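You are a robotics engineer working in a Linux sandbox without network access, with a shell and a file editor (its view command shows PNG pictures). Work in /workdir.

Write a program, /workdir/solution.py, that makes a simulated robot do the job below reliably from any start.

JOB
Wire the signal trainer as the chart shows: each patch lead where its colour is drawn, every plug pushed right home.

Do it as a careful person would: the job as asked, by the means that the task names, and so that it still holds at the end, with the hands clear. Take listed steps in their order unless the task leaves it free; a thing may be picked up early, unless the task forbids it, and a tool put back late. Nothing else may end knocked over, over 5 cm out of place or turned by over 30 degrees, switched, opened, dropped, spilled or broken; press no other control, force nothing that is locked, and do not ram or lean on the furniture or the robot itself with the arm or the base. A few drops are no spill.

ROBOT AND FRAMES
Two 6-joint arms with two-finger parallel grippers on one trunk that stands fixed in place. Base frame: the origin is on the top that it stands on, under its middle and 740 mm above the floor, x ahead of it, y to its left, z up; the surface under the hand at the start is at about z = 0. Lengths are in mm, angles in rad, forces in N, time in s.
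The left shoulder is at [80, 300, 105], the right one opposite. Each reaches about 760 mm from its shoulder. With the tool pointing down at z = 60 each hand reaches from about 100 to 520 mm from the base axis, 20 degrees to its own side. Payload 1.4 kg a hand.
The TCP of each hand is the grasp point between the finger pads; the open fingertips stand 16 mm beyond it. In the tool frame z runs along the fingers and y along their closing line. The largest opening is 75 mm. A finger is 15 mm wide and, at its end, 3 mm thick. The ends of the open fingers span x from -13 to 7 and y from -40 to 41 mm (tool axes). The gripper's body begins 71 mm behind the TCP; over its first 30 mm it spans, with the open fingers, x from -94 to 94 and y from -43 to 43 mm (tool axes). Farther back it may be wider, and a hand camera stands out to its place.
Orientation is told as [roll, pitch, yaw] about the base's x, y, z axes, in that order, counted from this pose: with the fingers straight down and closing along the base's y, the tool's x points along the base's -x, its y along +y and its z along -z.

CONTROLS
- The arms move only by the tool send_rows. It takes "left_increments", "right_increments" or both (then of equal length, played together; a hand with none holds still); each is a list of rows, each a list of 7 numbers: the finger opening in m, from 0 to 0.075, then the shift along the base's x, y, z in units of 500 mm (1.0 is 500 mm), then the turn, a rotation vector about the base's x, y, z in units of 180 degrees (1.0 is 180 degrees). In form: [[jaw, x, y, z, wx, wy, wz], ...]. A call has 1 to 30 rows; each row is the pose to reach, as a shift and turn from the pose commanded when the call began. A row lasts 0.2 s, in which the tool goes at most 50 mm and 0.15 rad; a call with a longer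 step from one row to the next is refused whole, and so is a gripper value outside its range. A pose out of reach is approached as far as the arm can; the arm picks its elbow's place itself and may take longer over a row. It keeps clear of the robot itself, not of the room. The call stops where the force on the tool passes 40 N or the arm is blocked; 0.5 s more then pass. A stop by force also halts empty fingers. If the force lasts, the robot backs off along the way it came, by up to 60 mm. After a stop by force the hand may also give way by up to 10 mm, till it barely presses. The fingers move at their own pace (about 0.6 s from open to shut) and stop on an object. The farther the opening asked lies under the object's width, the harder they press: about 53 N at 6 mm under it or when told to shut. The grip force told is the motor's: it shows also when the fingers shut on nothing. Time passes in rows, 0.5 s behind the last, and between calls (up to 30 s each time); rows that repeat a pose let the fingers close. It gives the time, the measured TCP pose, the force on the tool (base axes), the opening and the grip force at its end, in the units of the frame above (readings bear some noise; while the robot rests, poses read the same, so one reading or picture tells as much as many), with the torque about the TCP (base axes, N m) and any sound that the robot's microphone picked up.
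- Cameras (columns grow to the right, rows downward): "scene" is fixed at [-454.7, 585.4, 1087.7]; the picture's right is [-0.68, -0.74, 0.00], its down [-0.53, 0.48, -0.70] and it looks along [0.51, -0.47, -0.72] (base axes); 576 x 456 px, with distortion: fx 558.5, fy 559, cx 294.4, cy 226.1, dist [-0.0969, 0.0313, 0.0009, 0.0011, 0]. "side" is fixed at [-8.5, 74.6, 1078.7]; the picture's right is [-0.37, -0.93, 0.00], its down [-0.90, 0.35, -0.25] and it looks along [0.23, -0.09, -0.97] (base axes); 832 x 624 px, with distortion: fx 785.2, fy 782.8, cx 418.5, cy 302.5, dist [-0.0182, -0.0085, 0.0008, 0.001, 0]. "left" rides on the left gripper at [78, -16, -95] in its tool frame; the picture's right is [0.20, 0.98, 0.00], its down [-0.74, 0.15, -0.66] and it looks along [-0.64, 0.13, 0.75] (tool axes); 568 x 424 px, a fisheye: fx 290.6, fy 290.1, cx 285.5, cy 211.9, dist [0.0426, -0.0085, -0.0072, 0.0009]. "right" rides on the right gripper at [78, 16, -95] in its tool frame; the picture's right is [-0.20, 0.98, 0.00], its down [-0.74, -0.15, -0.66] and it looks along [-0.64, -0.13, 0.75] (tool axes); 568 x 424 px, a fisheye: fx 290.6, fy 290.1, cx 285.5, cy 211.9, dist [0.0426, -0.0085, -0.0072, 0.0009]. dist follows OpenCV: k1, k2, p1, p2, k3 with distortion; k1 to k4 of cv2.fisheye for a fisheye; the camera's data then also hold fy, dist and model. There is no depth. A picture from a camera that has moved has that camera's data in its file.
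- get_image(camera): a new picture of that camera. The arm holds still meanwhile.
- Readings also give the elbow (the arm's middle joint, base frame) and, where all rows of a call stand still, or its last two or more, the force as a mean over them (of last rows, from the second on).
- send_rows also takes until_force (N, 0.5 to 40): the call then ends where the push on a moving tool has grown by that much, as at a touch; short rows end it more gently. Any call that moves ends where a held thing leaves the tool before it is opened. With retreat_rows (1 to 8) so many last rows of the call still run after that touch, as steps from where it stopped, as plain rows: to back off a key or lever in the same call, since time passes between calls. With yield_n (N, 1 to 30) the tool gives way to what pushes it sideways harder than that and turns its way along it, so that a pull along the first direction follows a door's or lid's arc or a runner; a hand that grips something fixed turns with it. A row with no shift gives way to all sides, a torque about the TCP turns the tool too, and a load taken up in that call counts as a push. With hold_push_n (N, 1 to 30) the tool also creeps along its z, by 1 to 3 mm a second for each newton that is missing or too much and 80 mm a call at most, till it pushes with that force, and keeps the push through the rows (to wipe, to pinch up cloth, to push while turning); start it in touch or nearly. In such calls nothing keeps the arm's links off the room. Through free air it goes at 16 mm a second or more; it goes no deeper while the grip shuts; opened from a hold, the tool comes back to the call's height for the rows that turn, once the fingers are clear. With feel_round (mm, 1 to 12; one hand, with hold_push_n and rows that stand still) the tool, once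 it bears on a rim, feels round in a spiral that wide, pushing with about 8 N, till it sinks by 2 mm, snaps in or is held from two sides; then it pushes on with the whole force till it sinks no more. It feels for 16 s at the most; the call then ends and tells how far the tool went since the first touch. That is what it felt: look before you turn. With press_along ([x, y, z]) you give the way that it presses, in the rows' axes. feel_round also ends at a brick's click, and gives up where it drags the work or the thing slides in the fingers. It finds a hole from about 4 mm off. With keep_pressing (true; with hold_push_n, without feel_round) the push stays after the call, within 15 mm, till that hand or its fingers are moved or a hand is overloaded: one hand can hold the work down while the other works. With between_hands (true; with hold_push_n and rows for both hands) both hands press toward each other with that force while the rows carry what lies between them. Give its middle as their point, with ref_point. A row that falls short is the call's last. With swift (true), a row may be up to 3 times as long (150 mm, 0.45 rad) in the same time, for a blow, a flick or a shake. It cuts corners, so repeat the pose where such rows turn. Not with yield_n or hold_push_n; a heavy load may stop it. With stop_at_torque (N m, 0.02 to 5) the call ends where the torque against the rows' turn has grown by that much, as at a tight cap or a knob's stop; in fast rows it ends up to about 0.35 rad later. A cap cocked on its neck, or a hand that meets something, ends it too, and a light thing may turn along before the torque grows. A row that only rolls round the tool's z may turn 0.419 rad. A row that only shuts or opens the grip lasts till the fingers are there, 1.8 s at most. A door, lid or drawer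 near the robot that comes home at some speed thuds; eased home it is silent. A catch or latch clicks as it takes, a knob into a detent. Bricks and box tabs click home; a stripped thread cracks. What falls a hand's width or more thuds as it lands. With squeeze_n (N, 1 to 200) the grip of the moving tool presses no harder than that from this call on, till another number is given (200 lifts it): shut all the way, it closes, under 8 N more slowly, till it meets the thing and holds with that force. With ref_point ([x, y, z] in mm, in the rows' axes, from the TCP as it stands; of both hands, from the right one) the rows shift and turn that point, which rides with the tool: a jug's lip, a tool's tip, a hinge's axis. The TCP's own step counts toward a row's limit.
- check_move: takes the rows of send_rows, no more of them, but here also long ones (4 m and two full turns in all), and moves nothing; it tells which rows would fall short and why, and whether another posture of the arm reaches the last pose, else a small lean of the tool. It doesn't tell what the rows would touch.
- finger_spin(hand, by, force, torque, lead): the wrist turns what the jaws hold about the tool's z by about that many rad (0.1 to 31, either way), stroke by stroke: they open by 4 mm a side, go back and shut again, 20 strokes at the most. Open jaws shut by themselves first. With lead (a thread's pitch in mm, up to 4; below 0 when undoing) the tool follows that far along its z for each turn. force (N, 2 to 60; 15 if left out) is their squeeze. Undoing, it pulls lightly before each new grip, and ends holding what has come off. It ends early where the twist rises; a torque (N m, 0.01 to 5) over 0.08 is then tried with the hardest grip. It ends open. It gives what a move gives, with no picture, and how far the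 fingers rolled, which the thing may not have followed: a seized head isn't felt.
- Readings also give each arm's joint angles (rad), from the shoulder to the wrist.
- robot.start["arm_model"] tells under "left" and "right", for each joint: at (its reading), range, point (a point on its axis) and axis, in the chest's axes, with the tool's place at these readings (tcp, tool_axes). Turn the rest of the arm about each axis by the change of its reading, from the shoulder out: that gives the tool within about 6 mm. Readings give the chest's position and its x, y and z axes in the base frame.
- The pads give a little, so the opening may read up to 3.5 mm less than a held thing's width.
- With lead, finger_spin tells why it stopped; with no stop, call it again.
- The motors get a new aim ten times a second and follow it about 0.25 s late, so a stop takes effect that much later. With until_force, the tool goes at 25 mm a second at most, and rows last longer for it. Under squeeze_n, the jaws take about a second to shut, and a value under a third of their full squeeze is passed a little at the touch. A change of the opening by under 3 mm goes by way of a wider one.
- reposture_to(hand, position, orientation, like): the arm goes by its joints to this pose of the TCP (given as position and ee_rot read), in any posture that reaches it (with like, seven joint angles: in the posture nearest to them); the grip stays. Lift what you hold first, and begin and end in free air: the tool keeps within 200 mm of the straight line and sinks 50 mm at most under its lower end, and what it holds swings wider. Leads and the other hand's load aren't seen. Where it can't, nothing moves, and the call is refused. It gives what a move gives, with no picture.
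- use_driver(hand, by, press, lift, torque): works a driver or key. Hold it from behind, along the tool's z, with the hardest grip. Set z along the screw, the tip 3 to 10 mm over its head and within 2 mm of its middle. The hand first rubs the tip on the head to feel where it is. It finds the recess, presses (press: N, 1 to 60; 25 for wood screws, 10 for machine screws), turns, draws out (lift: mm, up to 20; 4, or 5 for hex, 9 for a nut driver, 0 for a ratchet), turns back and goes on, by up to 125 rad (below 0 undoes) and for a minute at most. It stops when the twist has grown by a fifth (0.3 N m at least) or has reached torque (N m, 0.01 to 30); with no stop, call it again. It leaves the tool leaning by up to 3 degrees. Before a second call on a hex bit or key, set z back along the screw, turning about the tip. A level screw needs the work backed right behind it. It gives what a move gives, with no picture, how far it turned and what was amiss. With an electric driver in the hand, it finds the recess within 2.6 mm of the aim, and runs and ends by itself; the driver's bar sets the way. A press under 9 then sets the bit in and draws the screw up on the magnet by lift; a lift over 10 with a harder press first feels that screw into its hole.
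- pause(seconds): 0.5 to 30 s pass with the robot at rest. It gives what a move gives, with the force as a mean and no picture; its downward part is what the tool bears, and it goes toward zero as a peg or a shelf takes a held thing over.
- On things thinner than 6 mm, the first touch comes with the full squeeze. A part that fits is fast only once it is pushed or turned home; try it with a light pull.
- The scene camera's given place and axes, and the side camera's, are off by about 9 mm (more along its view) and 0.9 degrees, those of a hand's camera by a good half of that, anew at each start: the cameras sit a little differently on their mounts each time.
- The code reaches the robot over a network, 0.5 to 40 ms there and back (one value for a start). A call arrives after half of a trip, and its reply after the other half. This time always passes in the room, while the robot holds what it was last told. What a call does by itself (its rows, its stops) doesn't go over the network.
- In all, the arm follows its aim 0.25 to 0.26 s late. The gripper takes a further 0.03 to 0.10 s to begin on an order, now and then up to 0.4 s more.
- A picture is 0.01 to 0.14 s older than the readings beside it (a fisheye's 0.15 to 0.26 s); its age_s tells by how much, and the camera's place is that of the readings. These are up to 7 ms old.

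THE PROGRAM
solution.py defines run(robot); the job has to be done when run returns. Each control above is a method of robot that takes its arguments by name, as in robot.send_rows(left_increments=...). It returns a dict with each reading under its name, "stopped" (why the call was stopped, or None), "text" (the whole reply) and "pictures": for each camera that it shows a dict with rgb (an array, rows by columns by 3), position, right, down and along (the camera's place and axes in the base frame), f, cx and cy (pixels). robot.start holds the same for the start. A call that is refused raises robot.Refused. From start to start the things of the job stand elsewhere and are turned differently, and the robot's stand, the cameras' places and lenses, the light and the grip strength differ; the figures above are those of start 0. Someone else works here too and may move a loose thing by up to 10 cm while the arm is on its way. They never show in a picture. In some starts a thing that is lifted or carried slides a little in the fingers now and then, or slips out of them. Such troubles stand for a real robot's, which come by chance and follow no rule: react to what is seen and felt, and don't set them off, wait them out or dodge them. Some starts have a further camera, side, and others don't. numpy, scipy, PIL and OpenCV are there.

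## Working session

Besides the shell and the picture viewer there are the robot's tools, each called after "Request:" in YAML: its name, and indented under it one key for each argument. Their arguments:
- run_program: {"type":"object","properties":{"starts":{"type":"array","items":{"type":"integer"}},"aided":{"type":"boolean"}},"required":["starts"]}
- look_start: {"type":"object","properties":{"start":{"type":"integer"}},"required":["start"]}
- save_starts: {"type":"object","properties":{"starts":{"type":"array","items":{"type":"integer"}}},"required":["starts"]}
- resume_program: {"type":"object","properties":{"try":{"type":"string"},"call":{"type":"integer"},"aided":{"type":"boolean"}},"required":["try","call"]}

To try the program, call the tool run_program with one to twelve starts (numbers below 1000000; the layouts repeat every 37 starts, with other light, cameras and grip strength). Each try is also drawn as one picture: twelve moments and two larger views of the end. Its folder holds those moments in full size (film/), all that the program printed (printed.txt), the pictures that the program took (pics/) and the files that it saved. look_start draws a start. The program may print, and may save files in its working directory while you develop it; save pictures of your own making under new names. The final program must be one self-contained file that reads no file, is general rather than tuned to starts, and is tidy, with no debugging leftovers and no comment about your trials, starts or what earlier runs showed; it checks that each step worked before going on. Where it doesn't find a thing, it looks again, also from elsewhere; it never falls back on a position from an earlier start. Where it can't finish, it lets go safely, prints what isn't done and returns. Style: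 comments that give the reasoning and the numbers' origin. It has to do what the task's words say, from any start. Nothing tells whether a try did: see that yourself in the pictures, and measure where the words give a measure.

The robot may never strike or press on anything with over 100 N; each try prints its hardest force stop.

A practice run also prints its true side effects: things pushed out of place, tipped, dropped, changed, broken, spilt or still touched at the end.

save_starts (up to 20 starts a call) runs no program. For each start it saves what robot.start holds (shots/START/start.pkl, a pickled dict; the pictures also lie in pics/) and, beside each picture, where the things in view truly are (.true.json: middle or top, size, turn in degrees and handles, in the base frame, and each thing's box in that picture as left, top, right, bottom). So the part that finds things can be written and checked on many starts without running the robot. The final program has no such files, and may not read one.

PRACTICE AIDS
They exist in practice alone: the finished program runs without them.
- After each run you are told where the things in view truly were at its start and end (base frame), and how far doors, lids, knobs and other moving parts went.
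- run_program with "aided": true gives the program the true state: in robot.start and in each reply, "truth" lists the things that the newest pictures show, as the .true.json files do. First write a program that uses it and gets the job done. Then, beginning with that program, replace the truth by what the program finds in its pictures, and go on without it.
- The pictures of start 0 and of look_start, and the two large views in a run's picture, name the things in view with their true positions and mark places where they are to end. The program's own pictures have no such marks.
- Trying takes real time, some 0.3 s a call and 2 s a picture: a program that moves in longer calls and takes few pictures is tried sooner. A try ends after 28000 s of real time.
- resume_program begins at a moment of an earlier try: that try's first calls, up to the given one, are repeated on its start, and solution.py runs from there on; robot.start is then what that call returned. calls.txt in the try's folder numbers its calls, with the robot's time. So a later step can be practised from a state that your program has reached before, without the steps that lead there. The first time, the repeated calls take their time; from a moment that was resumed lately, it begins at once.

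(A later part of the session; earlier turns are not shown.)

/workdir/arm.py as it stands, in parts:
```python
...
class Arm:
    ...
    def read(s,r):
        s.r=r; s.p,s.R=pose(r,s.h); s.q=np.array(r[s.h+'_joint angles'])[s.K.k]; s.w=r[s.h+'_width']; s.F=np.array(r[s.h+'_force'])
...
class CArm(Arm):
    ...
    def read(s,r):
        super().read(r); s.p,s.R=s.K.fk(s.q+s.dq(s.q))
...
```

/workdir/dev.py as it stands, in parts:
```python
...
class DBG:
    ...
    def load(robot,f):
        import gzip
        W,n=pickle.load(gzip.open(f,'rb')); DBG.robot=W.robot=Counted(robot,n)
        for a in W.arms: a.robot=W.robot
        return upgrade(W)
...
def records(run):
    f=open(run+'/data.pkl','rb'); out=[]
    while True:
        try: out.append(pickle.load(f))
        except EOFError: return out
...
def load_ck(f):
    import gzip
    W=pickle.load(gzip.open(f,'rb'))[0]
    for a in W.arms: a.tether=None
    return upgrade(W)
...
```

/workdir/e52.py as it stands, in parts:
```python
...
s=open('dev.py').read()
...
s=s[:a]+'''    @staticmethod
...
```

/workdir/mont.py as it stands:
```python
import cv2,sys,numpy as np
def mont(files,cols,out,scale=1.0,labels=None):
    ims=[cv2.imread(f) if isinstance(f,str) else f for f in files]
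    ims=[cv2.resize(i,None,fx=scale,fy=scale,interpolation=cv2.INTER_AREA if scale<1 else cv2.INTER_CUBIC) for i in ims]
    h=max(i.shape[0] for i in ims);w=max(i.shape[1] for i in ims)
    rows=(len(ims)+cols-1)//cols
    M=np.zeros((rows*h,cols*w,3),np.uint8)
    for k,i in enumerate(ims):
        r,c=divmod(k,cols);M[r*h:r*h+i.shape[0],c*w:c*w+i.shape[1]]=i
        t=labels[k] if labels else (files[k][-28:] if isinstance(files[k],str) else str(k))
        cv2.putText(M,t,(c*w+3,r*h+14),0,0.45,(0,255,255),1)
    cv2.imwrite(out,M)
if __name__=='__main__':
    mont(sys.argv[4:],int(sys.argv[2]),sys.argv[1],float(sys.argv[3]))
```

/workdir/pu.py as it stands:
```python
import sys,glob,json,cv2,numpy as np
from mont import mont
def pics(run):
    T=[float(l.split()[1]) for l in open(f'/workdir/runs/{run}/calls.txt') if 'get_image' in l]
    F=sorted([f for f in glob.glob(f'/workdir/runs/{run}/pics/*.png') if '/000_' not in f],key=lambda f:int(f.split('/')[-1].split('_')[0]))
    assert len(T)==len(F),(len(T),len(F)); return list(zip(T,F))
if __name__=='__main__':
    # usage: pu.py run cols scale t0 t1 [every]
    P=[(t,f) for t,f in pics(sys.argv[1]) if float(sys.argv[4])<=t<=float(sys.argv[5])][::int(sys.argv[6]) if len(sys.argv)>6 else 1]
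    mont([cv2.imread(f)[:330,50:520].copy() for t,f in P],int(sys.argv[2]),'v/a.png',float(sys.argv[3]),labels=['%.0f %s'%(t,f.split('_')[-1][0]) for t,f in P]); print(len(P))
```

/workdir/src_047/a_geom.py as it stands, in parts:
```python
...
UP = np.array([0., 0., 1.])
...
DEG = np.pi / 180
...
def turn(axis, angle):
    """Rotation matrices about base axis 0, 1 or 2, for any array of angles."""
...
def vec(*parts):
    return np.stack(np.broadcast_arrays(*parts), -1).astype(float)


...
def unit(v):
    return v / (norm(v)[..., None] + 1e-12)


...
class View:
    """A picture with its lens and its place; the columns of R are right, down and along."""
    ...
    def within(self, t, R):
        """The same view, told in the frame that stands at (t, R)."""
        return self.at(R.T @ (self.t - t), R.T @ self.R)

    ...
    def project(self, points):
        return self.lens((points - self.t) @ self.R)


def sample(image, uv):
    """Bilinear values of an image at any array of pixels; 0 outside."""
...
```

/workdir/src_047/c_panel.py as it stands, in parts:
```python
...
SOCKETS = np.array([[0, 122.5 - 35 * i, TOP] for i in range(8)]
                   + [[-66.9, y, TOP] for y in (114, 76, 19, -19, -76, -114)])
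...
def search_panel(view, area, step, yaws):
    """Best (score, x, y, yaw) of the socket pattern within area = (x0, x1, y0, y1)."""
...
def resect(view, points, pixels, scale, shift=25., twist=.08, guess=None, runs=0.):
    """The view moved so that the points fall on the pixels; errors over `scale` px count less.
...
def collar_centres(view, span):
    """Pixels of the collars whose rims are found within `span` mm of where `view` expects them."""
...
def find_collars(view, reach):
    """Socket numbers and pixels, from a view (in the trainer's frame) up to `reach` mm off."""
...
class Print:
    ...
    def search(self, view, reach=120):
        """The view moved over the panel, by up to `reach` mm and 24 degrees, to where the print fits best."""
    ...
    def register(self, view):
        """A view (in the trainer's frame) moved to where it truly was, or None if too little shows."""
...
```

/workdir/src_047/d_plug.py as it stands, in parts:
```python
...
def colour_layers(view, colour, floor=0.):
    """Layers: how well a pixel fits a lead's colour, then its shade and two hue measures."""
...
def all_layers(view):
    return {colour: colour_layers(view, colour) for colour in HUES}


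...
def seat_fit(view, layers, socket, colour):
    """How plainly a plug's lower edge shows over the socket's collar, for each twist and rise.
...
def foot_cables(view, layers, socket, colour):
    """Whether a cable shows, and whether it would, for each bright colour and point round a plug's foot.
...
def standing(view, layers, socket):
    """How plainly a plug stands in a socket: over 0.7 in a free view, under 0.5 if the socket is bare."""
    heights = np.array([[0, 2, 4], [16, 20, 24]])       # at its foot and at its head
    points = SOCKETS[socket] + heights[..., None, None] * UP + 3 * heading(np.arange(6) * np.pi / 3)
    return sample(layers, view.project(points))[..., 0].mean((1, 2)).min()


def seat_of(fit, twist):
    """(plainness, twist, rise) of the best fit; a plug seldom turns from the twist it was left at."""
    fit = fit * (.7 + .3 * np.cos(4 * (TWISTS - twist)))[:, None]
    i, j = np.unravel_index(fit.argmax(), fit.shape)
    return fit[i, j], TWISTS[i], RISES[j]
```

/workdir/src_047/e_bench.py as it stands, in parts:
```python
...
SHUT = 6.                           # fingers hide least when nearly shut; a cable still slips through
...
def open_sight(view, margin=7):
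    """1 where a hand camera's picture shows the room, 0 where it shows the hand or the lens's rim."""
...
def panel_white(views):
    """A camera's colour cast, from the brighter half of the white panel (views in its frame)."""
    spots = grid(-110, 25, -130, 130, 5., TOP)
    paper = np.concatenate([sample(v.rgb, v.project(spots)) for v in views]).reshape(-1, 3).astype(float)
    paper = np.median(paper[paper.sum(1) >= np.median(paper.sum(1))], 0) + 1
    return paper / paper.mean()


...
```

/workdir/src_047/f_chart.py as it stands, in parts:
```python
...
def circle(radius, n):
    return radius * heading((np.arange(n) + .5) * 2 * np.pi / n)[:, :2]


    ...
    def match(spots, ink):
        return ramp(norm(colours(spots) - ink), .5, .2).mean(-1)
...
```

View /workdir/v/a.png

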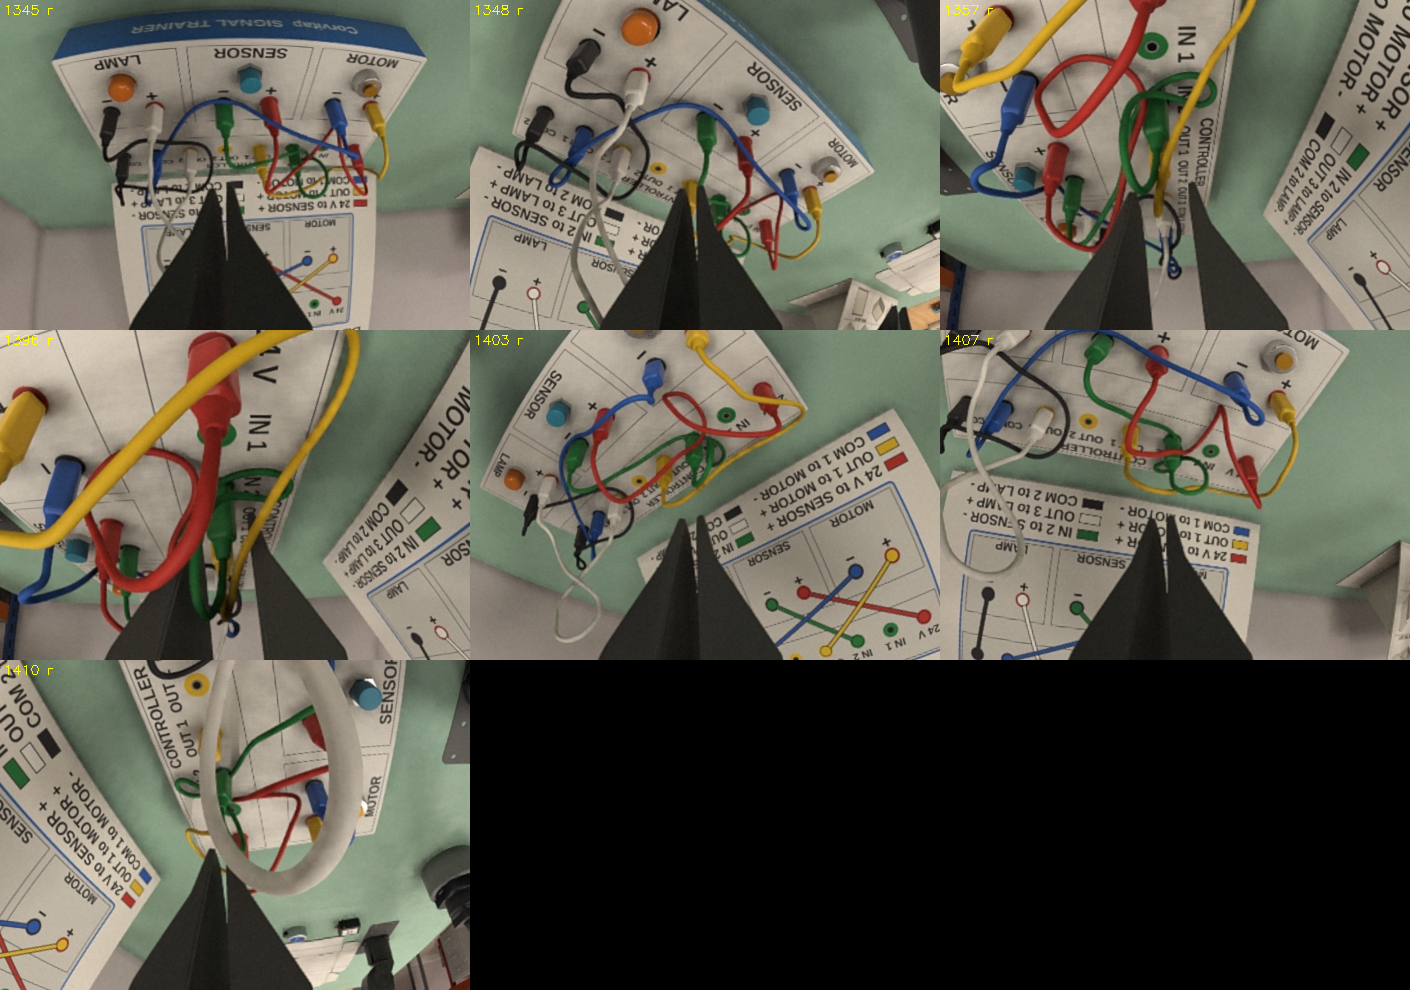

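```bash
cd /workdir && cat > rp.py <<'EOF'
from dev import *
import sys,json,re
from pu import pics
W0=load_ck(sorted(glob.glob('/workdir/runs/046_start78/ck_*'))[0])
WIRING={'red':(0,10),'yellow':(3,8),'blue':(6,9),'green':(2,11),'white':(5,12),'black':(7,13)}
SK={i:c for c,s in WIRING.items() for i in s}
def pic(f):
    d=json.load(open(f[:-4]+'.json')); d['rgb']=cv2.imread(f)[...,::-1].copy(); return d
class Replay:
    def __init__(s,run):
        s.run=run; s.P=pics(run); d=f'/workdir/runs/{run}/pics/'
        V=[View(pic(f)) for f in glob.glob(d+'000_s*.png')]
        _,x,y,s.yaw=max(search_panel(v,(120,640,-760,560),2.,np.arange(-40,41,1.5)*DEG) for v in V); s.t=vec(x,y,0)
        s.arms={a.hand:copy.copy(a) for a in W0.arms}
        for h,a in s.arms.items():
            a.white=np.ones(3); T=[v for v in (s.placed(f) for t,f in [p for p in s.P if h in p[1] and p[0]<130][:4]) if v]
            if T: a.white=panel_white(T)
    def view(s,f,width=SHUT):
        v=View(pic(f)); v.arm=s.arms['left' if 'left' in f else 'right']; v.width=width; v.sight=open_sight(v); return v
    def placed(s,f,width=SHUT):
        v=s.view(f,width).within(s.t,turn(2,s.yaw)); P=W0.print
        a=P.register(P.search(v,40))
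        if a is None:
            f=find_collars(v,40)
            if len(f)>5: a=P.register(resect(v,SOCKETS[list(f)],np.array(list(f.values())),.7))
        return a and (P.register(a) or a)
    def between(s,t0,t1): return [(t,f) for t,f in s.P if t0<=t<=t1]
    def exams(s):
        L=[(float(l.split()[0]),l) for l in open(f'/workdir/runs/{s.run}/printed.txt') if re.match(r' *\d+ s ',l)]
        return [(a[0],b[0]+.6) for a,b in zip(L,L[1:]) if 'examining' in a[1]]
if __name__=='__main__':
    R=Replay(sys.argv[1]); socks=eval(sys.argv[2])
    for t0,t1 in R.exams() if len(sys.argv)<4 else [eval(sys.argv[3])]:
        print('exam',t0,t1)
        for t,f in R.between(t0,t1):
            v=R.placed(f)
            if v is None: print(t,'-'); continue
            L=all_layers(v); out=[]
            for i in socks:
                pl,tw,ri=seat_of(seat_fit(v,L,i,SK[i]),0.); fc=foot_cables(v,L,i,SK[i])
                free=sample(v.sight,v.project(SOCKETS[i]+np.outer([0,26],UP))).all()
                out.append('%d: rise %.1f/%d st %s cab %s'%(i,ri,100*pl,'%.2f'%standing(v,L[SK[i]],i) if free else '-',np.round(fc[0].max(1),1)))
            print('%.0f'%t,'el %.0f'%(np.arcsin(unit(v.t-SOCKETS[socks[0]])[2])/DEG),' | '.join(out),sorted(collar_centres(v,2)))
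EOF
python3 rp.py 047_start152 "[2]" 2>&1 | tail -40 & python3 rp.py 047_start28 "[5,12]" > /tmp/o28.txt 2>&1; wait; head -70 /tmp/o28.txt | cut -c1-170
```

```text
exam 1255.0 1348.6
1258 el 54 2: rise 5.5/8 st 0.47 cab [1. 1. 0. 1.] [0, 4]
1263 el 46 2: rise 3.2/66 st 0.29 cab [0. 0. 0. 1.] [0, 1, 3, 10, 12, 13]
1266 el 62 2: rise -1.0/0 st 0.43 cab [0.  0.3 0.  1. ] [1, 4, 10]
1269 el 37 2: rise -1.0/0 st 0.19 cab [0. 1. 0. 0.] [0, 1, 4, 8, 10]
1275 el 35 2: rise -1.0/0 st - cab [0. 0. 0. 0.] [8, 9, 10, 13]
1279 el 35 2: rise -1.0/0 st 0.96 cab [0. 0. 0. 0.] [4, 7, 11, 13]
1286 el 64 2: rise -1.0/0 st - cab [0. 0. 0. 0.] [11, 13]
1290 el 63 2: rise -1.0/0 st 0.22 cab [0. 1. 0. 0.] [1, 4, 10, 11]
1294 el 43 2: rise 0.0/0 st - cab [1.  0.7 0.  0. ] [1, 9]
1298 el 47 2: rise 3.2/63 st 0.35 cab [0. 0. 0. 1.] [1, 4, 8, 9, 10, 13]
1303 el 26 2: rise -1.0/0 st 0.99 cab [0. 0. 0. 0.] [4, 7, 9, 13]
1309 el 47 2: rise 2.8/1 st - cab [0. 1. 0. 0.] [10, 11]
1318 el 31 2: rise 2.8/30 st 0.05 cab [1. 1. 0. 0.] [0, 1, 8, 9, 10]
1326 el 33 2: rise -1.0/0 st - cab [0. 0. 0. 0.] [7, 13]
1330 el 24 2: rise -1.0/0 st 0.98 cab [0. 0. 0. 0.] [6, 7, 9, 13]
1335 el 53 2: rise 0.5/10 st 0.38 cab [1. 1. 0. 1.] [0, 4, 10]
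1339 el 54 2: rise 0.0/24 st 0.99 cab [0. 1. 0. 0.] [0, 1, 3, 4, 11]
1345 el 34 2: rise -1.0/0 st 0.69 cab [0. 0. 0. 0.] [4, 8, 10, 13]
1348 el 38 2: rise -1.0/0 st - cab [0. 0. 0. 0.] [1, 4, 6, 7, 9, 10, 13]
exam 1399.0 1416.6
1403 el 55 2: rise 2.2/18 st 0.58 cab [1.  0.8 0.  0. ] [1, 4]
1407 el 54 2: rise 2.2/31 st 0.43 cab [0. 0. 0. 0.] [1, 3, 4, 8, 9]
1410 el 54 2: rise 0.5/37 st 0.95 cab [0. 0. 0. 0.] [4, 9]
exam 1647.0 1780.6
1653 el 64 5: rise -1.0/0 st 0.00 cab [0.  0.1 0.  0. ] | 12: rise -1.0/0 st - cab [0. 0. 0. 0.] [2, 3, 6]
1656.4 -
1666 el 38 5: rise -1.0/0 st 0.31 cab [0. 0. 0. 0.] | 12: rise -1.0/0 st 0.13 cab [0. 0. 0. 0.] [0, 1, 2, 8]
1670 el 41 5: rise -1.0/0 st 0.01 cab [0. 0. 1. 0.] | 12: rise 0.8/68 st 0.98 cab [0.  0.4 0.  0. ] [1, 2, 8, 13]
1676 el 44 5: rise -1.0/0 st - cab [0. 0. 0. 0.] | 12: rise -1.0/0 st 0.78 cab [0. 0. 0. 0.] [1, 2, 9]
1683.5 -
1689.2 -
1695 el 55 5: rise 4.8/52 st 0.87 cab [0. 0. 0. 0.] | 12: rise 0.8/55 st 0.47 cab [0.  0.2 0.  0. ] [4]
1699 el 26 5: rise -1.0/0 st - cab [0. 0. 0. 0.] | 12: rise -1.0/0 st 0.10 cab [0. 0. 0. 0.] [0, 2, 8, 9]
1702 el 21 5: rise -1.0/0 st 0.03 cab [0. 0. 0. 0.] | 12: rise -1.0/0 st 0.00 cab [0. 0. 0. 0.] [0, 8]
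1709 el 43 5: rise -1.0/0 st 0.67 cab [0. 0. 0. 0.] | 12: rise 1.0/62 st 0.99 cab [0.  0.3 0.  0. ] [0, 1, 7, 8, 11, 13]
1713 el 45 5: rise -1.0/0 st 0.68 cab [0. 0. 0. 0.] | 12: rise -1.0/0 st 0.95 cab [0. 0. 0. 0.] [0, 1, 2, 3]
1725 el 42 5: rise -1.0/0 st - cab [0. 0. 0. 0.] | 12: rise 1.0/6 st 0.12 cab [0.  0.3 0.  0. ] [7, 13]
1728 el 29 5: rise -1.0/0 st 0.00 cab [0. 0. 0. 0.] | 12: rise -1.0/0 st 0.00 cab [0. 0. 0. 0.] [7, 13]
1733 el 61 5: rise -1.0/0 st 0.00 cab [0. 0. 0. 0.] | 12: rise -1.0/5 st 0.31 cab [0. 0. 1. 0.] [2, 4, 5]
1746.1 -
1749.8 -
1756 el 29 5: rise -1.0/0 st 0.00 cab [0. 0. 0. 0.] | 12: rise -1.0/0 st 0.77 cab [0. 0. 0. 0.] [1, 2, 8, 9]
1768 el 46 5: rise 4.5/31 st 0.07 cab [0. 0. 0. 0.] | 12: rise 1.0/8 st 0.44 cab [0.  0.2 0.  0. ] [7, 13]
1771.1 -
1777 el 44 5: rise 3.5/10 st - cab [0. 0. 1. 0.] | 12: rise 1.0/11 st 0.21 cab [0.  0.2 0.  0. ] [7, 11, 13]
1780 el 28 5: rise -1.0/0 st 0.00 cab [0. 0. 0. 0.] | 12: rise -1.0/0 st 0.00 cab [0. 0. 0. 0.] [7]
exam 1913.0 2020.6
1915.2 -
1919 el 55 5: rise -0.2/26 st 0.19 cab [0. 0. 1. 0.] | 12: rise -1.0/0 st 0.84 cab [0. 0. 0. 0.] [1, 2]
1925 el 36 5: rise 0.8/7 st 0.20 cab [0. 0. 1. 0.] | 12: rise 0.8/5 st 0.01 cab [0.  0.4 0.  0. ] [7, 13]
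1931 el 40 5: rise -1.0/0 st 0.00 cab [0. 0. 0. 0.] | 12: rise -1.0/0 st 0.03 cab [0.  0.3 0.  0. ] [7, 13]
1935 el 29 5: rise -1.0/0 st 0.00 cab [0. 0. 0. 0.] | 12: rise -1.0/0 st 0.00 cab [0. 0. 0. 0.] []
1940 el 47 5: rise 0.2/19 st 0.38 cab [0. 0. 1. 0.] | 12: rise 0.8/27 st 0.16 cab [0.  0.4 0.  0. ] [7, 13]
1949 el 45 5: rise -1.0/0 st - cab [0. 0. 0. 0.] | 12: rise -1.0/0 st - cab [0. 0. 0. 0.] [8, 13]
1955 el 56 5: rise 2.2/16 st 0.07 cab [0.  0.2 1.  0. ] | 12: rise -1.0/0 st - cab [0. 0. 0. 0.] [7]
1960 el 65 5: rise -1.0/0 st 0.73 cab [0. 0. 0. 0.] | 12: rise -1.0/0 st 1.00 cab [0. 0. 0. 0.] [0, 1, 4, 11]
1973.4 -
1978 el 60 5: rise -1.0/0 st - cab [0. 0. 0. 0.] | 12: rise -1.0/0 st - cab [0. 0. 0. 0.] [1, 2]
1990.2 -
1996 el 48 5: rise 4.2/7 st 0.02 cab [0. 0. 1. 0.] | 12: rise -1.0/0 st 0.20 cab [0. 0. 0. 0.] [2]
2003.8 -
2013 el 38 5: rise -1.0/0 st - cab [0. 0. 0. 0.] | 12: rise -1.0/0 st - cab [0. 0. 0. 0.] [1, 4, 11]
2020 el 38 5: rise -1.0/0 st 0.00 cab [0. 0. 0. 0.] | 12: rise -0.8/21 st 0.23 cab [0.  0.3 0.  0. ] [13]
```

```bash
cd /workdir && cat > t95.py <<'EOF'
from rp import *
from mont import mont
R=Replay(sys.argv[1]); i=int(sys.argv[2]); ims=[];lab=[]
for t,f in R.between(*eval(sys.argv[3])):
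    v=R.placed(f)
    if v is None: continue
    u=v.project(SOCKETS[i]+10*UP).astype(int); L=colour_layers(v,SK[i])[...,0]
    im=cv2.resize(cv2.getRectSubPix(v.rgb[...,::-1].copy(),(80,80),tuple(map(float,u))),None,fx=3.5,fy=3.5,interpolation=cv2.INTER_CUBIC)
    for h in (0,27):
        p=(v.project(SOCKETS[i]+h*UP)-u+39.5+.5)*3.5; cv2.circle(im,tuple(p.astype(int)),2,(255,0,255),-1)
    ims.append(im); lab.append('%.0f st %.2f r %.1f/%d'%(t,standing(v,L[...,None],i),*np.array(seat_of(seat_fit(v,all_layers(v),i,SK[i]),0.))[[2,0]]*[1,100]))
mont(ims,5,sys.argv[4] if len(sys.argv)>4 else 'v/a.png',1.,labels=lab)
EOF
python3 t95.py 047_start28 5 "(1913,2042)" v/a.png & python3 t95.py 047_start152 2 "(1255,1420)" v/b.png; wait
```

```text
(no output)
```

View /workdir/v/a.png

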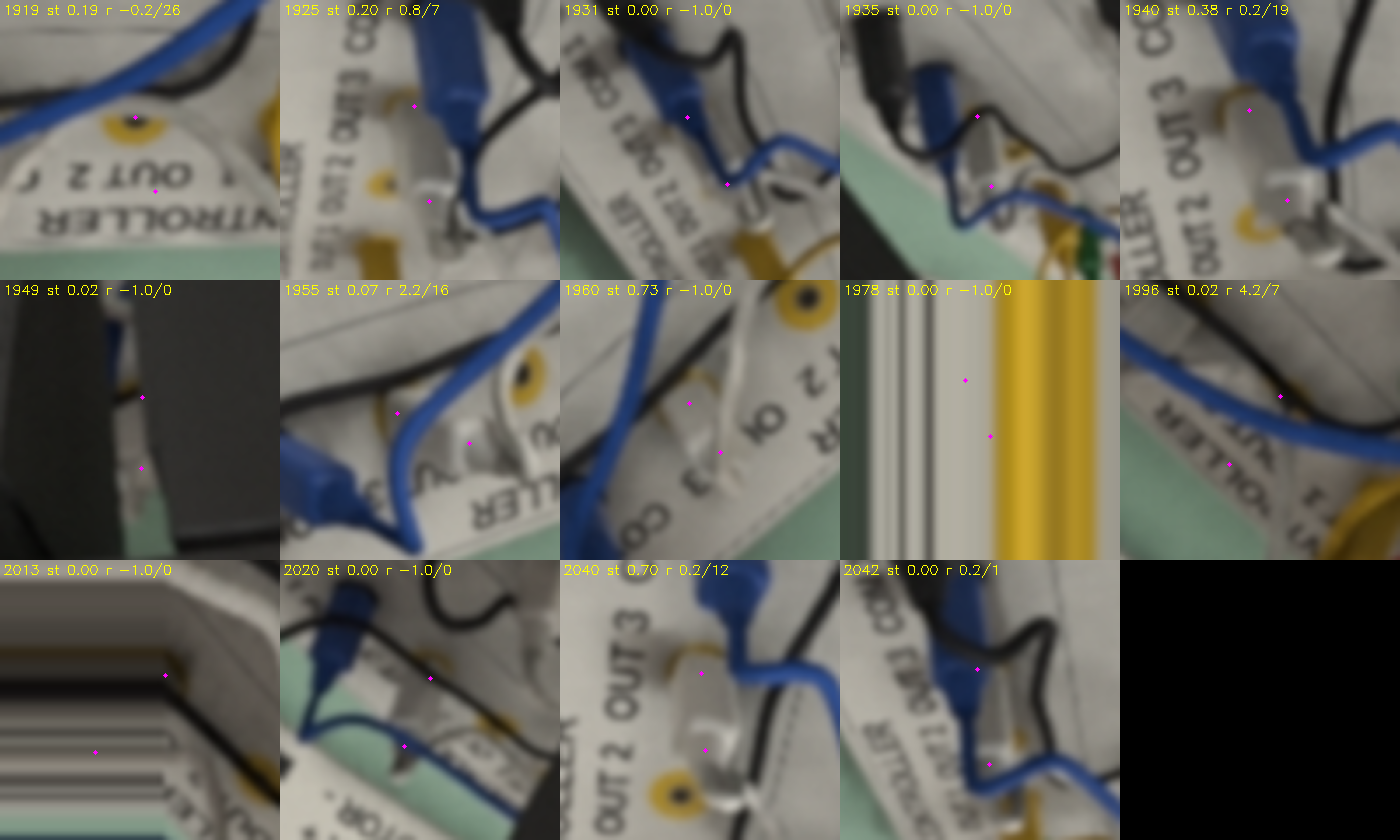

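View /workdir/v/b.png

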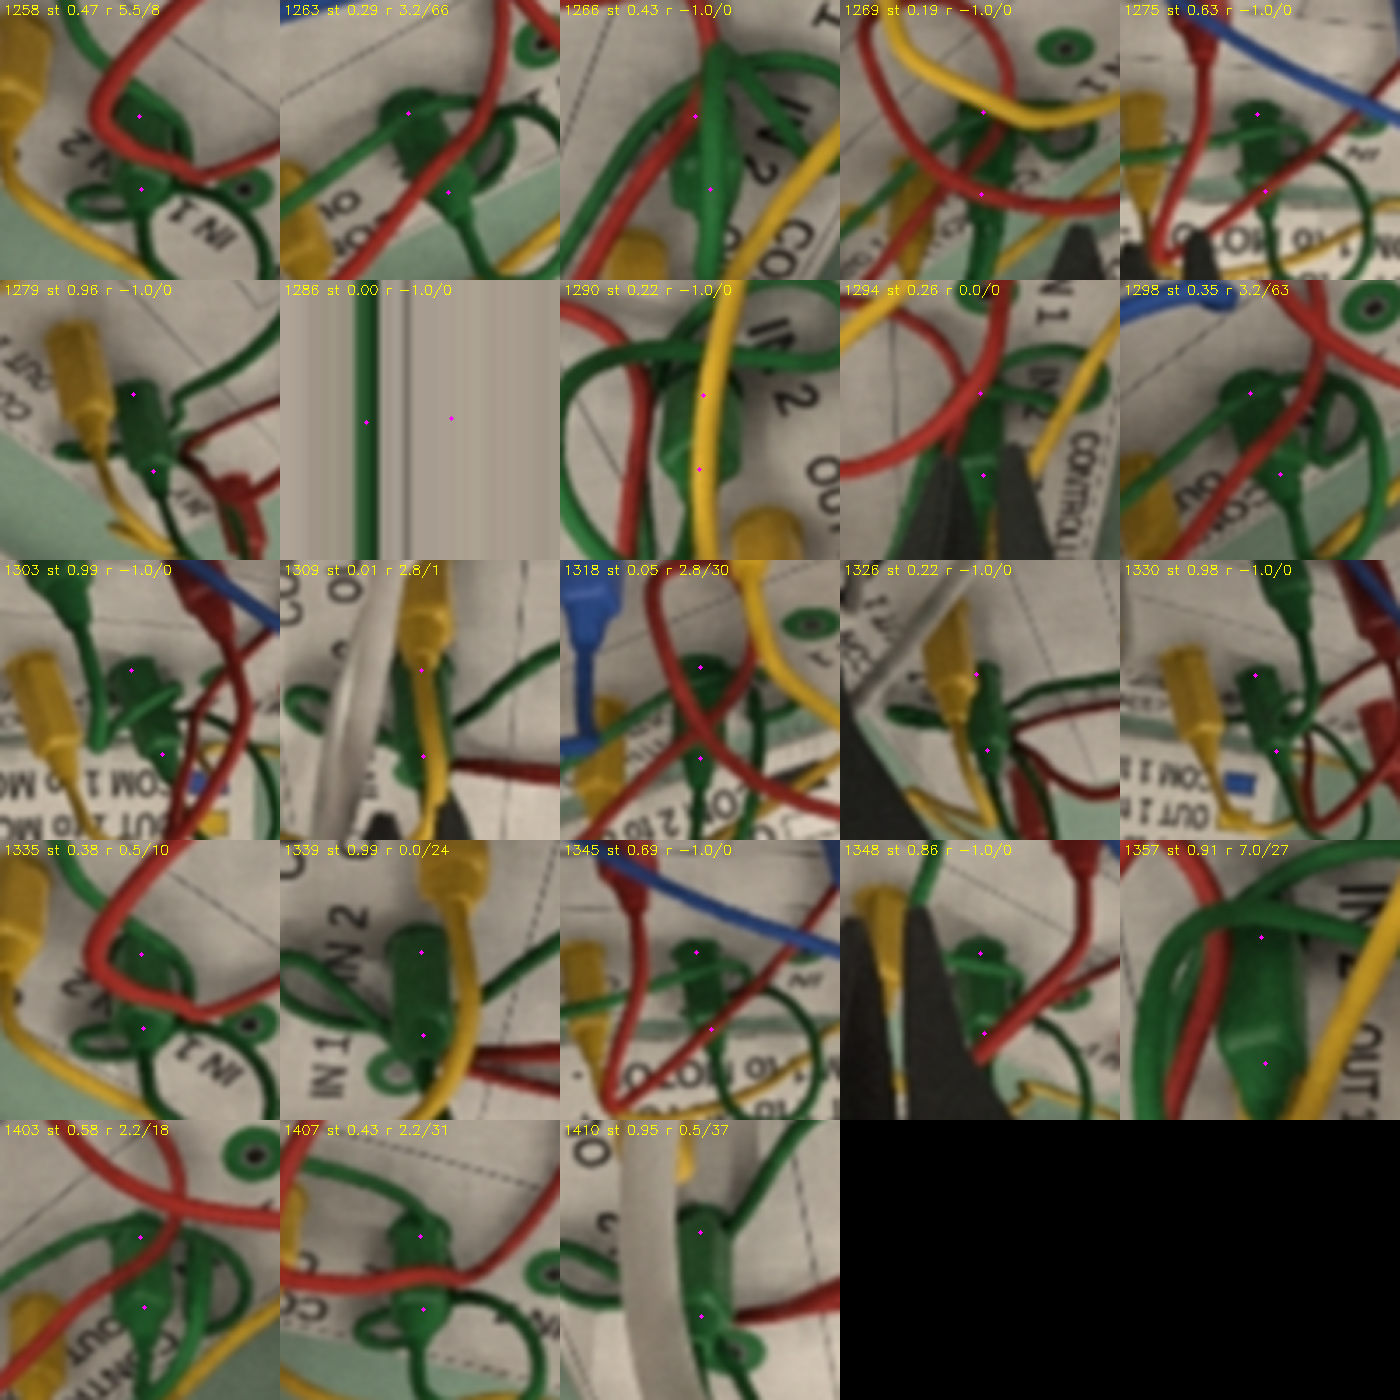

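```bash
cd /workdir; grep -H "proud\|turning the" runs/047_*/printed.txt | cut -c10-120 | head -50; echo; grep -H "== RESEAT" runs/04[3-6]_*/log.txt | cut -c6-100 | head -50
```

```text
start152/printed.txt:  227 s  the plug has snapped in but stands proud
start152/printed.txt: 1348 s  the plug in IN 2 stands proud; seating it anew
start187/printed.txt:  699 s  the plug has snapped in but stands proud
start187/printed.txt:  735 s  the plug has snapped in but stands proud
start187/printed.txt: 1412 s  turning the black plug in LAMP -, whose cable lies on LAMP +
start28/printed.txt: 1780 s  the plug in OUT 3 stands proud; seating it anew
start30/printed.txt: 1745 s  the plug in IN 2 stands proud; seating it anew
start30/printed.txt: 1792 s  the plug in 24 V stands proud; seating it anew
start31/printed.txt:  895 s  turning the red plug in SENSOR +, whose cable lies on MOTOR -
start32/printed.txt:  576 s  the plug has snapped in but stands proud
start33/printed.txt: 1279 s  the plug in MOTOR - stands proud; seating it anew
start33/printed.txt: 1335 s  the plug in LAMP - stands proud; seating it anew
start35/printed.txt: 1620 s  the plug has snapped in but stands proud

044_start39/log.txt:[1399] == RESEAT 3
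044_start40/log.txt:[836] == RESEAT 3
044_start42/log.txt:[803] == RESEAT 5
044_start48/log.txt:[1325] == RESEAT 3
044_start48/log.txt:[1382] == RESEAT 9
044_start48/log.txt:[1416] == RESEAT 5
044_start48/log.txt:[1530] == RESEAT 3
044_start55/log.txt:[825] == RESEAT 2
044_start61/log.txt:[1053] == RESEAT 11
044_start61/log.txt:[1086] == RESEAT 3
044_start61/log.txt:[1194] == RESEAT 2
044_start61/log.txt:[1244] == RESEAT 11
044_start61/log.txt:[1302] == RESEAT 3
044_start61/log.txt:[1438] == RESEAT 3
044_start61/log.txt:[1553] == RESEAT 2
044_start62/log.txt:[857] == RESEAT 5
045_start83/log.txt:[817] == RESEAT 11
045_start83/log.txt:[848] == RESEAT 9
045_start83/log.txt:[931] == RESEAT 11
045_start83/log.txt:[977] == RESEAT 9
045_start85/log.txt:[913] == RESEAT 0
045_start85/log.txt:[1019] == RESEAT 0
046_start114/log.txt:[882] == RESEAT 3
046_start132/log.txt:[1104] == RESEAT 10
046_start44/log.txt:[1475] == RESEAT 2
046_start44/log.txt:[1520] == RESEAT 3
046_start44/log.txt:[1560] == RESEAT 9
046_start45/log.txt:[842] == RESEAT 3
046_start54/log.txt:[931] == RESEAT 5
046_start54/log.txt:[1000] == RESEAT 5
046_start54/log.txt:[1065] == RESEAT 5
046_start54/log.txt:[1130] == RESEAT 5
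046_start54/log.txt:[1194] == RESEAT 5
046_start54/log.txt:[1318] == RESEAT 5
046_start57/log.txt:[1067] == RESEAT 3
046_start59/log.txt:[1030] == RESEAT 8
046_start63/log.txt:[1080] == RESEAT 11
046_start63/log.txt:[1119] == RESEAT 9
046_start63/log.txt:[1183] == RESEAT 11
```

```bash
cd /workdir && ls runs/046_start78 | grep -v ck_ | head -20 | tr '\n' ' '; echo; grep -n "EXAMINED\|== SEATED\|== PROUD\|== RESEAT" -B1 runs/046_start78/log.txt | cut -c1-420 | head -60; grep -n "def home" -A14 dev.py dbg.py 2>/dev/null | head -40
```

```text
calls.txt close_028_0.png close_028_1.png close_078_0.png close_1009_0.png close_1009_1.png close_1103_0.png close_1107_0.png close_1107_1.png close_1107_2.png close_1112_0.png close_1112_1.png close_1112_2.png close_1128_0.png close_1128_1.png close_1128_2.png close_1166_0.png close_1166_1.png close_1166_2.png close_1166_3.png 
62-[69] rises 11:0.0/85
63:[69] == SEATED green 11
--
110-[150] rises 2:2.0/52
111:[150] == PROUD green 2
--
126-[171] rises 2:0.5/77
127:[171] == SEATED green 2
--
160-[217] rises 8:0.2/77
161:[217] == SEATED yellow 8
--
206-[291] rises 3:-0.2/32
207:[291] == SEATED yellow 3
--
248-[358] rises 10:0.2/49
249:[358] == SEATED red 10
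--
322-[464] rises 0:0.2/35
323:[464] == SEATED red 0
--
357-[515] rises 9:0.0/90
358:[515] == SEATED blue 9
--
391-[574] rises 6:-0.2/93
392:[574] == SEATED blue 6
--
430-[628] rises 7:-0.2/61
431:[628] == SEATED black 7
--
499-[745] rises 13:1.5/41
500:[745] == EXAMINED 6 {7: (10, [], 'b24'), 13: (0, [2.25, 2.0, 1.5, 1.5], 'r22')}
--
541-[814] rises 7:-0.2/57
542:[814] == SEATED black 7
--
585-[880] rises 13:0.2/51
586:[880] == SEATED black 13
--
620-[927] rises 12:1.5/78
621:[927] == SEATED white 12
--
688-[1058] rises 12:1.5/29
689:[1058] == EXAMINED 6 {5: (0, [], 'g77'), 12: (7, [1.75, 3.75, 1.5], 'r50')}
--
892-[1383] rises 12:0.5/81
893:[1383] == SEATED white 12
--
943-[1500] rises 5:7.0/36 12:2.2/84
944:[1500] == EXAMINED 5 {5: (0, [], 'g77'), 12: (9, [2.0, 2.75, 2.25], 'r50')}
dev.py:125:    def home(W,arm,colour,socket):
dev.py-126-        if not DBG.robot.truth: return
dev.py-127-        v=W.look(arm); loc=W.print.register(v.within(W.bench.t,W.bench.R))
dev.py-128-        if loc is None: DBG.say('home: no print'); return
dev.py-129-        t,M=arm.camera(); R=loc.R@M.T; p=loc.t-R@t; u=-UP@R; m=(SOCKETS[socket]+13*UP-p)@R; g=np.r_[m,np.arctan2(u[0],u[2])]
dev.py-130-        DBG.say('HOME grip',m,round(g[3]/DEG),'side',round(u[1]/DEG),'tip err',held_tip(arm.held)-m-TIP*u)
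dev.py-131-        DBG.record('home',colour,g)
dev.py-132-        cv2.imwrite(f'home_{DBG.robot.n:03d}.png',crop_box(v.at(t,M),*held_plug(g),2,55))
dev.py-133-def true_grip(arm,colour,near=0.):
dev.py-134-    p,R=arm.pose; t=DBG.plug(colour,p); G=DBG.gauge.get(arm.hand)
dev.py-135-    if t is None or G is None or norm(t[0]+G-p)>50: return None
dev.py-136-    s=np.arange(-120,120,.25)*DEG; u=vec(np.sin(s),0,np.cos(s))@R.T; e=abs(np.degrees(np.arccos(-u[:,2]))-t[1])+.02*abs(s-near)/DEG
dev.py-137-    i=e.argmin(); m=(t[0]+G-4.5*u[i]-p)@R
dev.py-138-    return np.r_[m,s[i]]
dev.py-139-def records(run):
```

```bash
cd /workdir && cat > t96.py <<'EOF'
import re,glob,collections
tot=collections.Counter(); 
for f in sorted(glob.glob('runs/04[4-6]_*/log.txt')):
    L=open(f).read().split('\n'); close={}; lastex=None; fresh=set()
    for k,l in enumerate(L):
        m=re.match(r'\[(\d+)\] == SEATED (\w+) (\d+)',l)
        if m:
            s=int(m[3]); r=re.match(r'\[\d+\] rises %d:(-?[\d.]+)/(\d+)'%s,L[k-1]); close[s]=(m[2],float(r[1]),int(r[2]),int(m[1])) if r else (m[2],None,0,int(m[1]))
            c=close[s]; tot['none' if c[2]<=25 else 'low' if c[1]<=.8 else 'mid' if c[1]<1.9 else 'high']+=1
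        m=re.match(r'\[(\d+)\] == EXAMINED (\d+) (.*)',l)
        if m: lastex=(int(m[1]),eval(m[3]))
        m=re.match(r'\[(\d+)\] == RESEAT (\d+)',l)
        if m: s=int(m[2]); print(f[5:-8],'call',m[1],'sock',s,'close',close.get(s),'exam',lastex and (lastex[0],lastex[1].get(s)))
print(tot)
EOF
python3 t96.py | cut -c1-200; grep -l "HOME grip" runs/04[3-6]_*/log.txt | wc -l
```

```text
044_start39 call 1399 sock 3 close ('yellow', None, 0, 633) exam (1399, (10, [6.25], 'g77'))
044_start40 call 836 sock 3 close ('yellow', None, 0, 338) exam (836, (10, [2.75, 4.0, 2.75], 'g95'))
044_start42 call 803 sock 5 close ('white', None, 0, 752) exam (803, (9, [1.0, 6.0, 4.0, 7.0], 'b77'))
044_start48 call 1325 sock 3 close ('yellow', 6.0, 37, 354) exam (1325, (10, [3.5, 3.5, 3.0, 5.0, 3.0], 'r93'))
044_start48 call 1382 sock 9 close ('blue', None, 0, 448) exam (1325, (9, [2.0, 3.0, 2.75, 2.5, 1.75, 1.0, 2.75, 2.75, 2.0], 'y95'))
044_start48 call 1416 sock 5 close ('white', None, 0, 1248) exam (1325, (9, [4.75, 7.0, 7.0], 'b72'))
044_start48 call 1530 sock 3 close ('yellow', None, 0, 1380) exam (1512, (10, [2.0, 4.5, 4.5, 2.25], 'r94'))
044_start55 call 825 sock 2 close ('green', 0.2, 67, 212) exam (825, (9, [0.75, 2.0, 1.5], 'y58'))
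044_start61 call 1053 sock 11 close ('green', -0.2, 93, 70) exam (1053, (9, [0.75, 6.75, 0.75, 0.75, 7.0], 'b96'))
044_start61 call 1086 sock 3 close ('yellow', 3.8, 19, 374) exam (1053, (10, [3.75, 2.75, 2.5, 4.5], 'r89'))
044_start61 call 1194 sock 2 close ('green', -0.2, 50, 124) exam (1194, (10, [1.5], 'y85'))
044_start61 call 1244 sock 11 close ('green', 0.5, 65, 1084) exam (1194, (9, [1.25, 6.0, 1.0, 1.0, 0.5, 0.25], 'b95'))
044_start61 call 1302 sock 3 close ('yellow', 3.2, 18, 1128) exam (1194, (10, [3.5, 3.25, 3.25, 4.0], 'r93'))
044_start61 call 1438 sock 3 close ('yellow', 3.2, 13, 1343) exam (1420, (10, [4.25, 3.0, 4.25, 3.0], 'r89'))
044_start61 call 1553 sock 2 close ('green', None, 0, 1223) exam (1535, (9, [1.25, 1.0], 'g89'))
044_start62 call 857 sock 5 close ('white', 3.2, 83, 799) exam (857, (7, [2.75, 4.0, 3.75, 4.75], 'b93'))
045_start83 call 817 sock 11 close ('green', 0.0, 94, 67) exam (817, (9, [1.0, 0.75], 'b97'))
045_start83 call 848 sock 9 close ('blue', 1.0, 97, 433) exam (817, (9, [1.75, 3.0, 2.5, 1.75, 1.25, 2.5, 1.5, 2.75, 2.75, 2.5, 2.0], 'r95'))
045_start83 call 931 sock 11 close ('green', 5.2, 35, 846) exam (913, (9, [1.25, 0.75], 'b89'))
045_start83 call 977 sock 9 close ('blue', 1.2, 96, 890) exam (913, (9, [1.5, 1.75, 1.0, 3.25], 'r89'))
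045_start85 call 913 sock 0 close ('red', 1.5, 55, 315) exam (913, (9, [2.25, 2.25, 2.5], 'y94'))
045_start85 call 1019 sock 0 close ('red', 1.2, 53, 990) exam (1001, (9, [1.75, 1.25], 'y89'))
046_start114 call 882 sock 3 close ('yellow', 3.8, 23, 229) exam (882, (10, [], 'g91'))
046_start132 call 1104 sock 10 close ('red', 1.2, 68, 261) exam (1104, (9, [1.75, 2.25, 2.25, 1.0, 2.25, 2.0, 2.0, 2.5], 'g91'))
046_start44 call 1475 sock 2 close ('green', -1.0, 69, 174) exam (1475, (10, [1.5, 2.25, 1.25, 2.75], 'g85'))
046_start44 call 1520 sock 3 close ('yellow', -0.8, 29, 289) exam (1475, (10, [4.0], 'y77'))
046_start44 call 1560 sock 9 close ('blue', 0.0, 97, 537) exam (1475, (9, [1.25, 2.0, 1.5, 3.75, 1.75, 1.75, 1.25, 3.5, 0.75], 'r94'))
046_start45 call 842 sock 3 close ('yellow', 0.5, 39, 241) exam (842, (10, [1.5, 3.0, 1.5], 'g85'))
046_start54 call 931 sock 5 close ('white', 2.5, 18, 849) exam (931, (10, [4.0, 3.25, 3.75, 3.75, 3.75, 3.0], 'b91'))
046_start54 call 1000 sock 5 close ('white', None, 0, 969) exam (981, (9, [1.25, 1.25], 'b89'))
046_start54 call 1065 sock 5 close ('white', 2.5, 11, 1032) exam (1047, (9, [4.5, 3.75, 2.75, 2.25], 'b89'))
046_start54 call 1130 sock 5 close ('white', 4.5, 28, 1092) exam (1111, (9, [4.75, 4.0, 4.5, 3.75], 'b91'))
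046_start54 call 1194 sock 5 close ('white', 1.5, 21, 1157) exam (1176, (9, [3.5, 2.25, 2.5, 2.0], 'b89'))
046_start54 call 1318 sock 5 close ('white', 1.5, 21, 1157) exam (1299, (9, [3.5, 1.25, 3.25, 3.75, -1.0], 'b95'))
046_start57 call 1067 sock 3 close ('yellow', None, 0, 244) exam (1067, (10, [], 'r89'))
046_start59 call 1030 sock 8 close ('yellow', 1.0, 80, 542) exam (1030, (10, [3.25, 2.5, 2.0, 2.75, 1.75, 2.75], 'r77'))
046_start63 call 1080 sock 11 close ('green', 0.0, 91, 304) exam (1080, (9, [2.0, 0.5, 1.75, 1.25, 1.25, 1.0, 0.25, 0.75, 5.25, 0.25], 'b97'))
046_start63 call 1119 sock 9 close ('blue', 0.8, 94, 613) exam (1080, (10, [1.75, 1.75, 2.25, 1.75, 4.0, 1.75, 1.25, 2.0, 1.5, 1.25], 'r95'))
046_start63 call 1183 sock 11 close ('green', 0.8, 66, 1117) exam (1164, (9, [1.5, 0.5, 1.25], 'b91'))
Counter({'low': 371, 'none': 92, 'mid': 14, 'high': 10})
36
```

```bash
cd /workdir && grep -n "def check" -A16 dev.py | cut -c1-220; grep -l "HOME grip" runs/04[3-6]_*/log.txt | cut -c6-8 | sort | uniq -c; grep -n "== RESEAT" -B3 runs/046_start44/log.txt | cut -c1-330 | head -20; grep -n "def plug(" -A10 dev.py | cut -c1-200
```

```text
51:    def check(W,tag):
52-        if W.robot.t>CAP or open('log.txt').read().count('] BUG')>2 or W.robot.t>600 and not W.bench.seated: DBG.say('== CAP',len(W.bench.seated)); raise Cap()
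53-        r=W.robot; W.robot=None; keep=W.recent; W.recent=collections.deque(maxlen=10)
54-        for a in W.arms: a.robot=None
55-        import gzip
56-        pickle.dump((W,r.n),gzip.open(f'ck_{r.n}.pkl','wb',1)); DBG.say('CHECKPOINT',tag,'t',r.t,'wall',time.time()-DBG.t0,'moves,pics',DBG.spent,'cpu',time.process_time()); W.robot=r; W.recent=keep
57-        for a in W.arms: a.robot=r
58-    @staticmethod
59-    def load(robot,f):
60-        import gzip
61-        W,n=pickle.load(gzip.open(f,'rb')); DBG.robot=W.robot=Counted(robot,n)
62-        for a in W.arms: a.robot=W.robot
63-        return upgrade(W)
64-    @staticmethod
65-    def plug(colour,near):
66-        T=[t for t in DBG.robot.truth or [] if t['name']==colour+' banana plug']
67-        if T: t=min(T,key=lambda t:norm(near-t['centre'])); return np.array(t['centre']),t['tilt'],t['yaw']
     12 044
     12 045
     12 046
946-[1475] rises 8:0.2/80 9:0.8/95
947-[1475] == EXAMINED 20 {2: (10, [1.5, 2.25, 1.25, 2.75], 'g85'), 11: (9, [1.0, 0.75, 0.25, 0.5, 0.25, 0.5, 0.25], 'b59'), 3: (10, [4.0], 'y77'), 8: (10, [0.5, 0.75, 0.0, 0.25, 0.0, 1.0, 0.5, 0.25], 'r77'), 0: (9, [1.0, 0.25], 'r77'), 10: (9, [0.25, 0.75], 'y94'), 6: (10, [0.75, 0.25, 0.5, 1.0, 1.0], 'b50'), 9: (9, [1.25, 2.0,
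948-[1475] CHECKPOINT green t 2170.8 wall 3714.34 moves,pics [3184.7  241.6] cpu 207.93
949:[1475] == RESEAT 2
--
979-[1518] rises
980-[1518] == SEATED green 2
981-[1520] CHECKPOINT yellow t 2238.4 wall 3889.76 moves,pics [3355.   245.3] cpu 209.55
982:[1520] == RESEAT 3
--
1011-[1558] rises 3:-1.0/27
1012-[1558] == SEATED yellow 3
1013-[1560] CHECKPOINT blue t 2307.6 wall 4074.36 moves,pics [3532.8  249.1] cpu 212.67
1014:[1560] == RESEAT 9
65:    def plug(colour,near):
66-        T=[t for t in DBG.robot.truth or [] if t['name']==colour+' banana plug']
67-        if T: t=min(T,key=lambda t:norm(near-t['centre'])); return np.array(t['centre']),t['tilt'],t['yaw']
68-    @staticmethod
69-    def plugs(W,view,colour,found):
70-        if not DBG.robot or view.t is None: return
71-        fresh=getattr(view,'call',-1)==DBG.robot.n
72-        if fresh: DBG.say('plugs',colour,*[show(W,f) for f in found if f[0]>.35])
73-        for i,(q,x,sure,*_) in enumerate(found):
74-            q=[q]
75-            if fresh and q[0]>.4: cv2.imwrite(f'close_{DBG.robot.n:03d}_{i}.png',crop_box(view,x[:3],plug_axes(x),2,55))
```

```bash
cd /workdir && ls runs/046_start44/pics | sed 's/^[0-9]*_//' | sort | uniq -c; grep -n "def look" -A8 dev.py | cut -c1-220; python3 - <<'EOF'
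from dev import *
import collections
R=list(records('/workdir/runs/046_start44'))
print(collections.Counter(r[1] for r in R))
r=[r for r in R if r[1]=='view'][-1]; print(r[0],len(r),[type(x) for x in r]); print(str(r[3:])[:600])
EOF
```

```text
      1 left.json
      1 left.png
    233 right.json
    233 right.png
     16 scene.json
     16 scene.png
     16 side.json
     16 side.png
48:    def look(W,v):
49-        v.call=DBG.robot.n; v.truth=DBG.robot.truth; DBG.record('view',slim(v),W.bench.t,W.bench.yaw,W.bench.chart,dict(W.bench.seated))
50-    @staticmethod
51-    def check(W,tag):
52-        if W.robot.t>CAP or open('log.txt').read().count('] BUG')>2 or W.robot.t>600 and not W.bench.seated: DBG.say('== CAP',len(W.bench.seated)); raise Cap()
53-        r=W.robot; W.robot=None; keep=W.recent; W.recent=collections.deque(maxlen=10)
54-        for a in W.arms: a.robot=None
55-        import gzip
56-        pickle.dump((W,r.n),gzip.open(f'ck_{r.n}.pkl','wb',1)); DBG.say('CHECKPOINT',tag,'t',r.t,'wall',time.time()-DBG.t0,'moves,pics',DBG.spent,'cpu',time.process_time()); W.robot=r; W.recent=keep
Counter({'view': 232, 'held': 43, 'home': 18, 'taken': 15})
1682 7 [<class 'int'>, <class 'str'>, <class 'dev.View'>, <class 'numpy.ndarray'>, <class 'numpy.float64'>, <class 'tuple'>, <class 'dict'>]
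(array([ 381.7, -337.6,    0. ]), np.float64(0.016830401002229493), (array([ 480.9, -276.8,    0. ]), np.float64(0.0030394877834610196)), {11: 'green', 8: 'yellow', 10: 'red', 0: 'red', 6: 'blue', 7: 'black', 13: 'black', 12: 'white', 5: 'white', 2: 'green', 3: 'yellow'})
```

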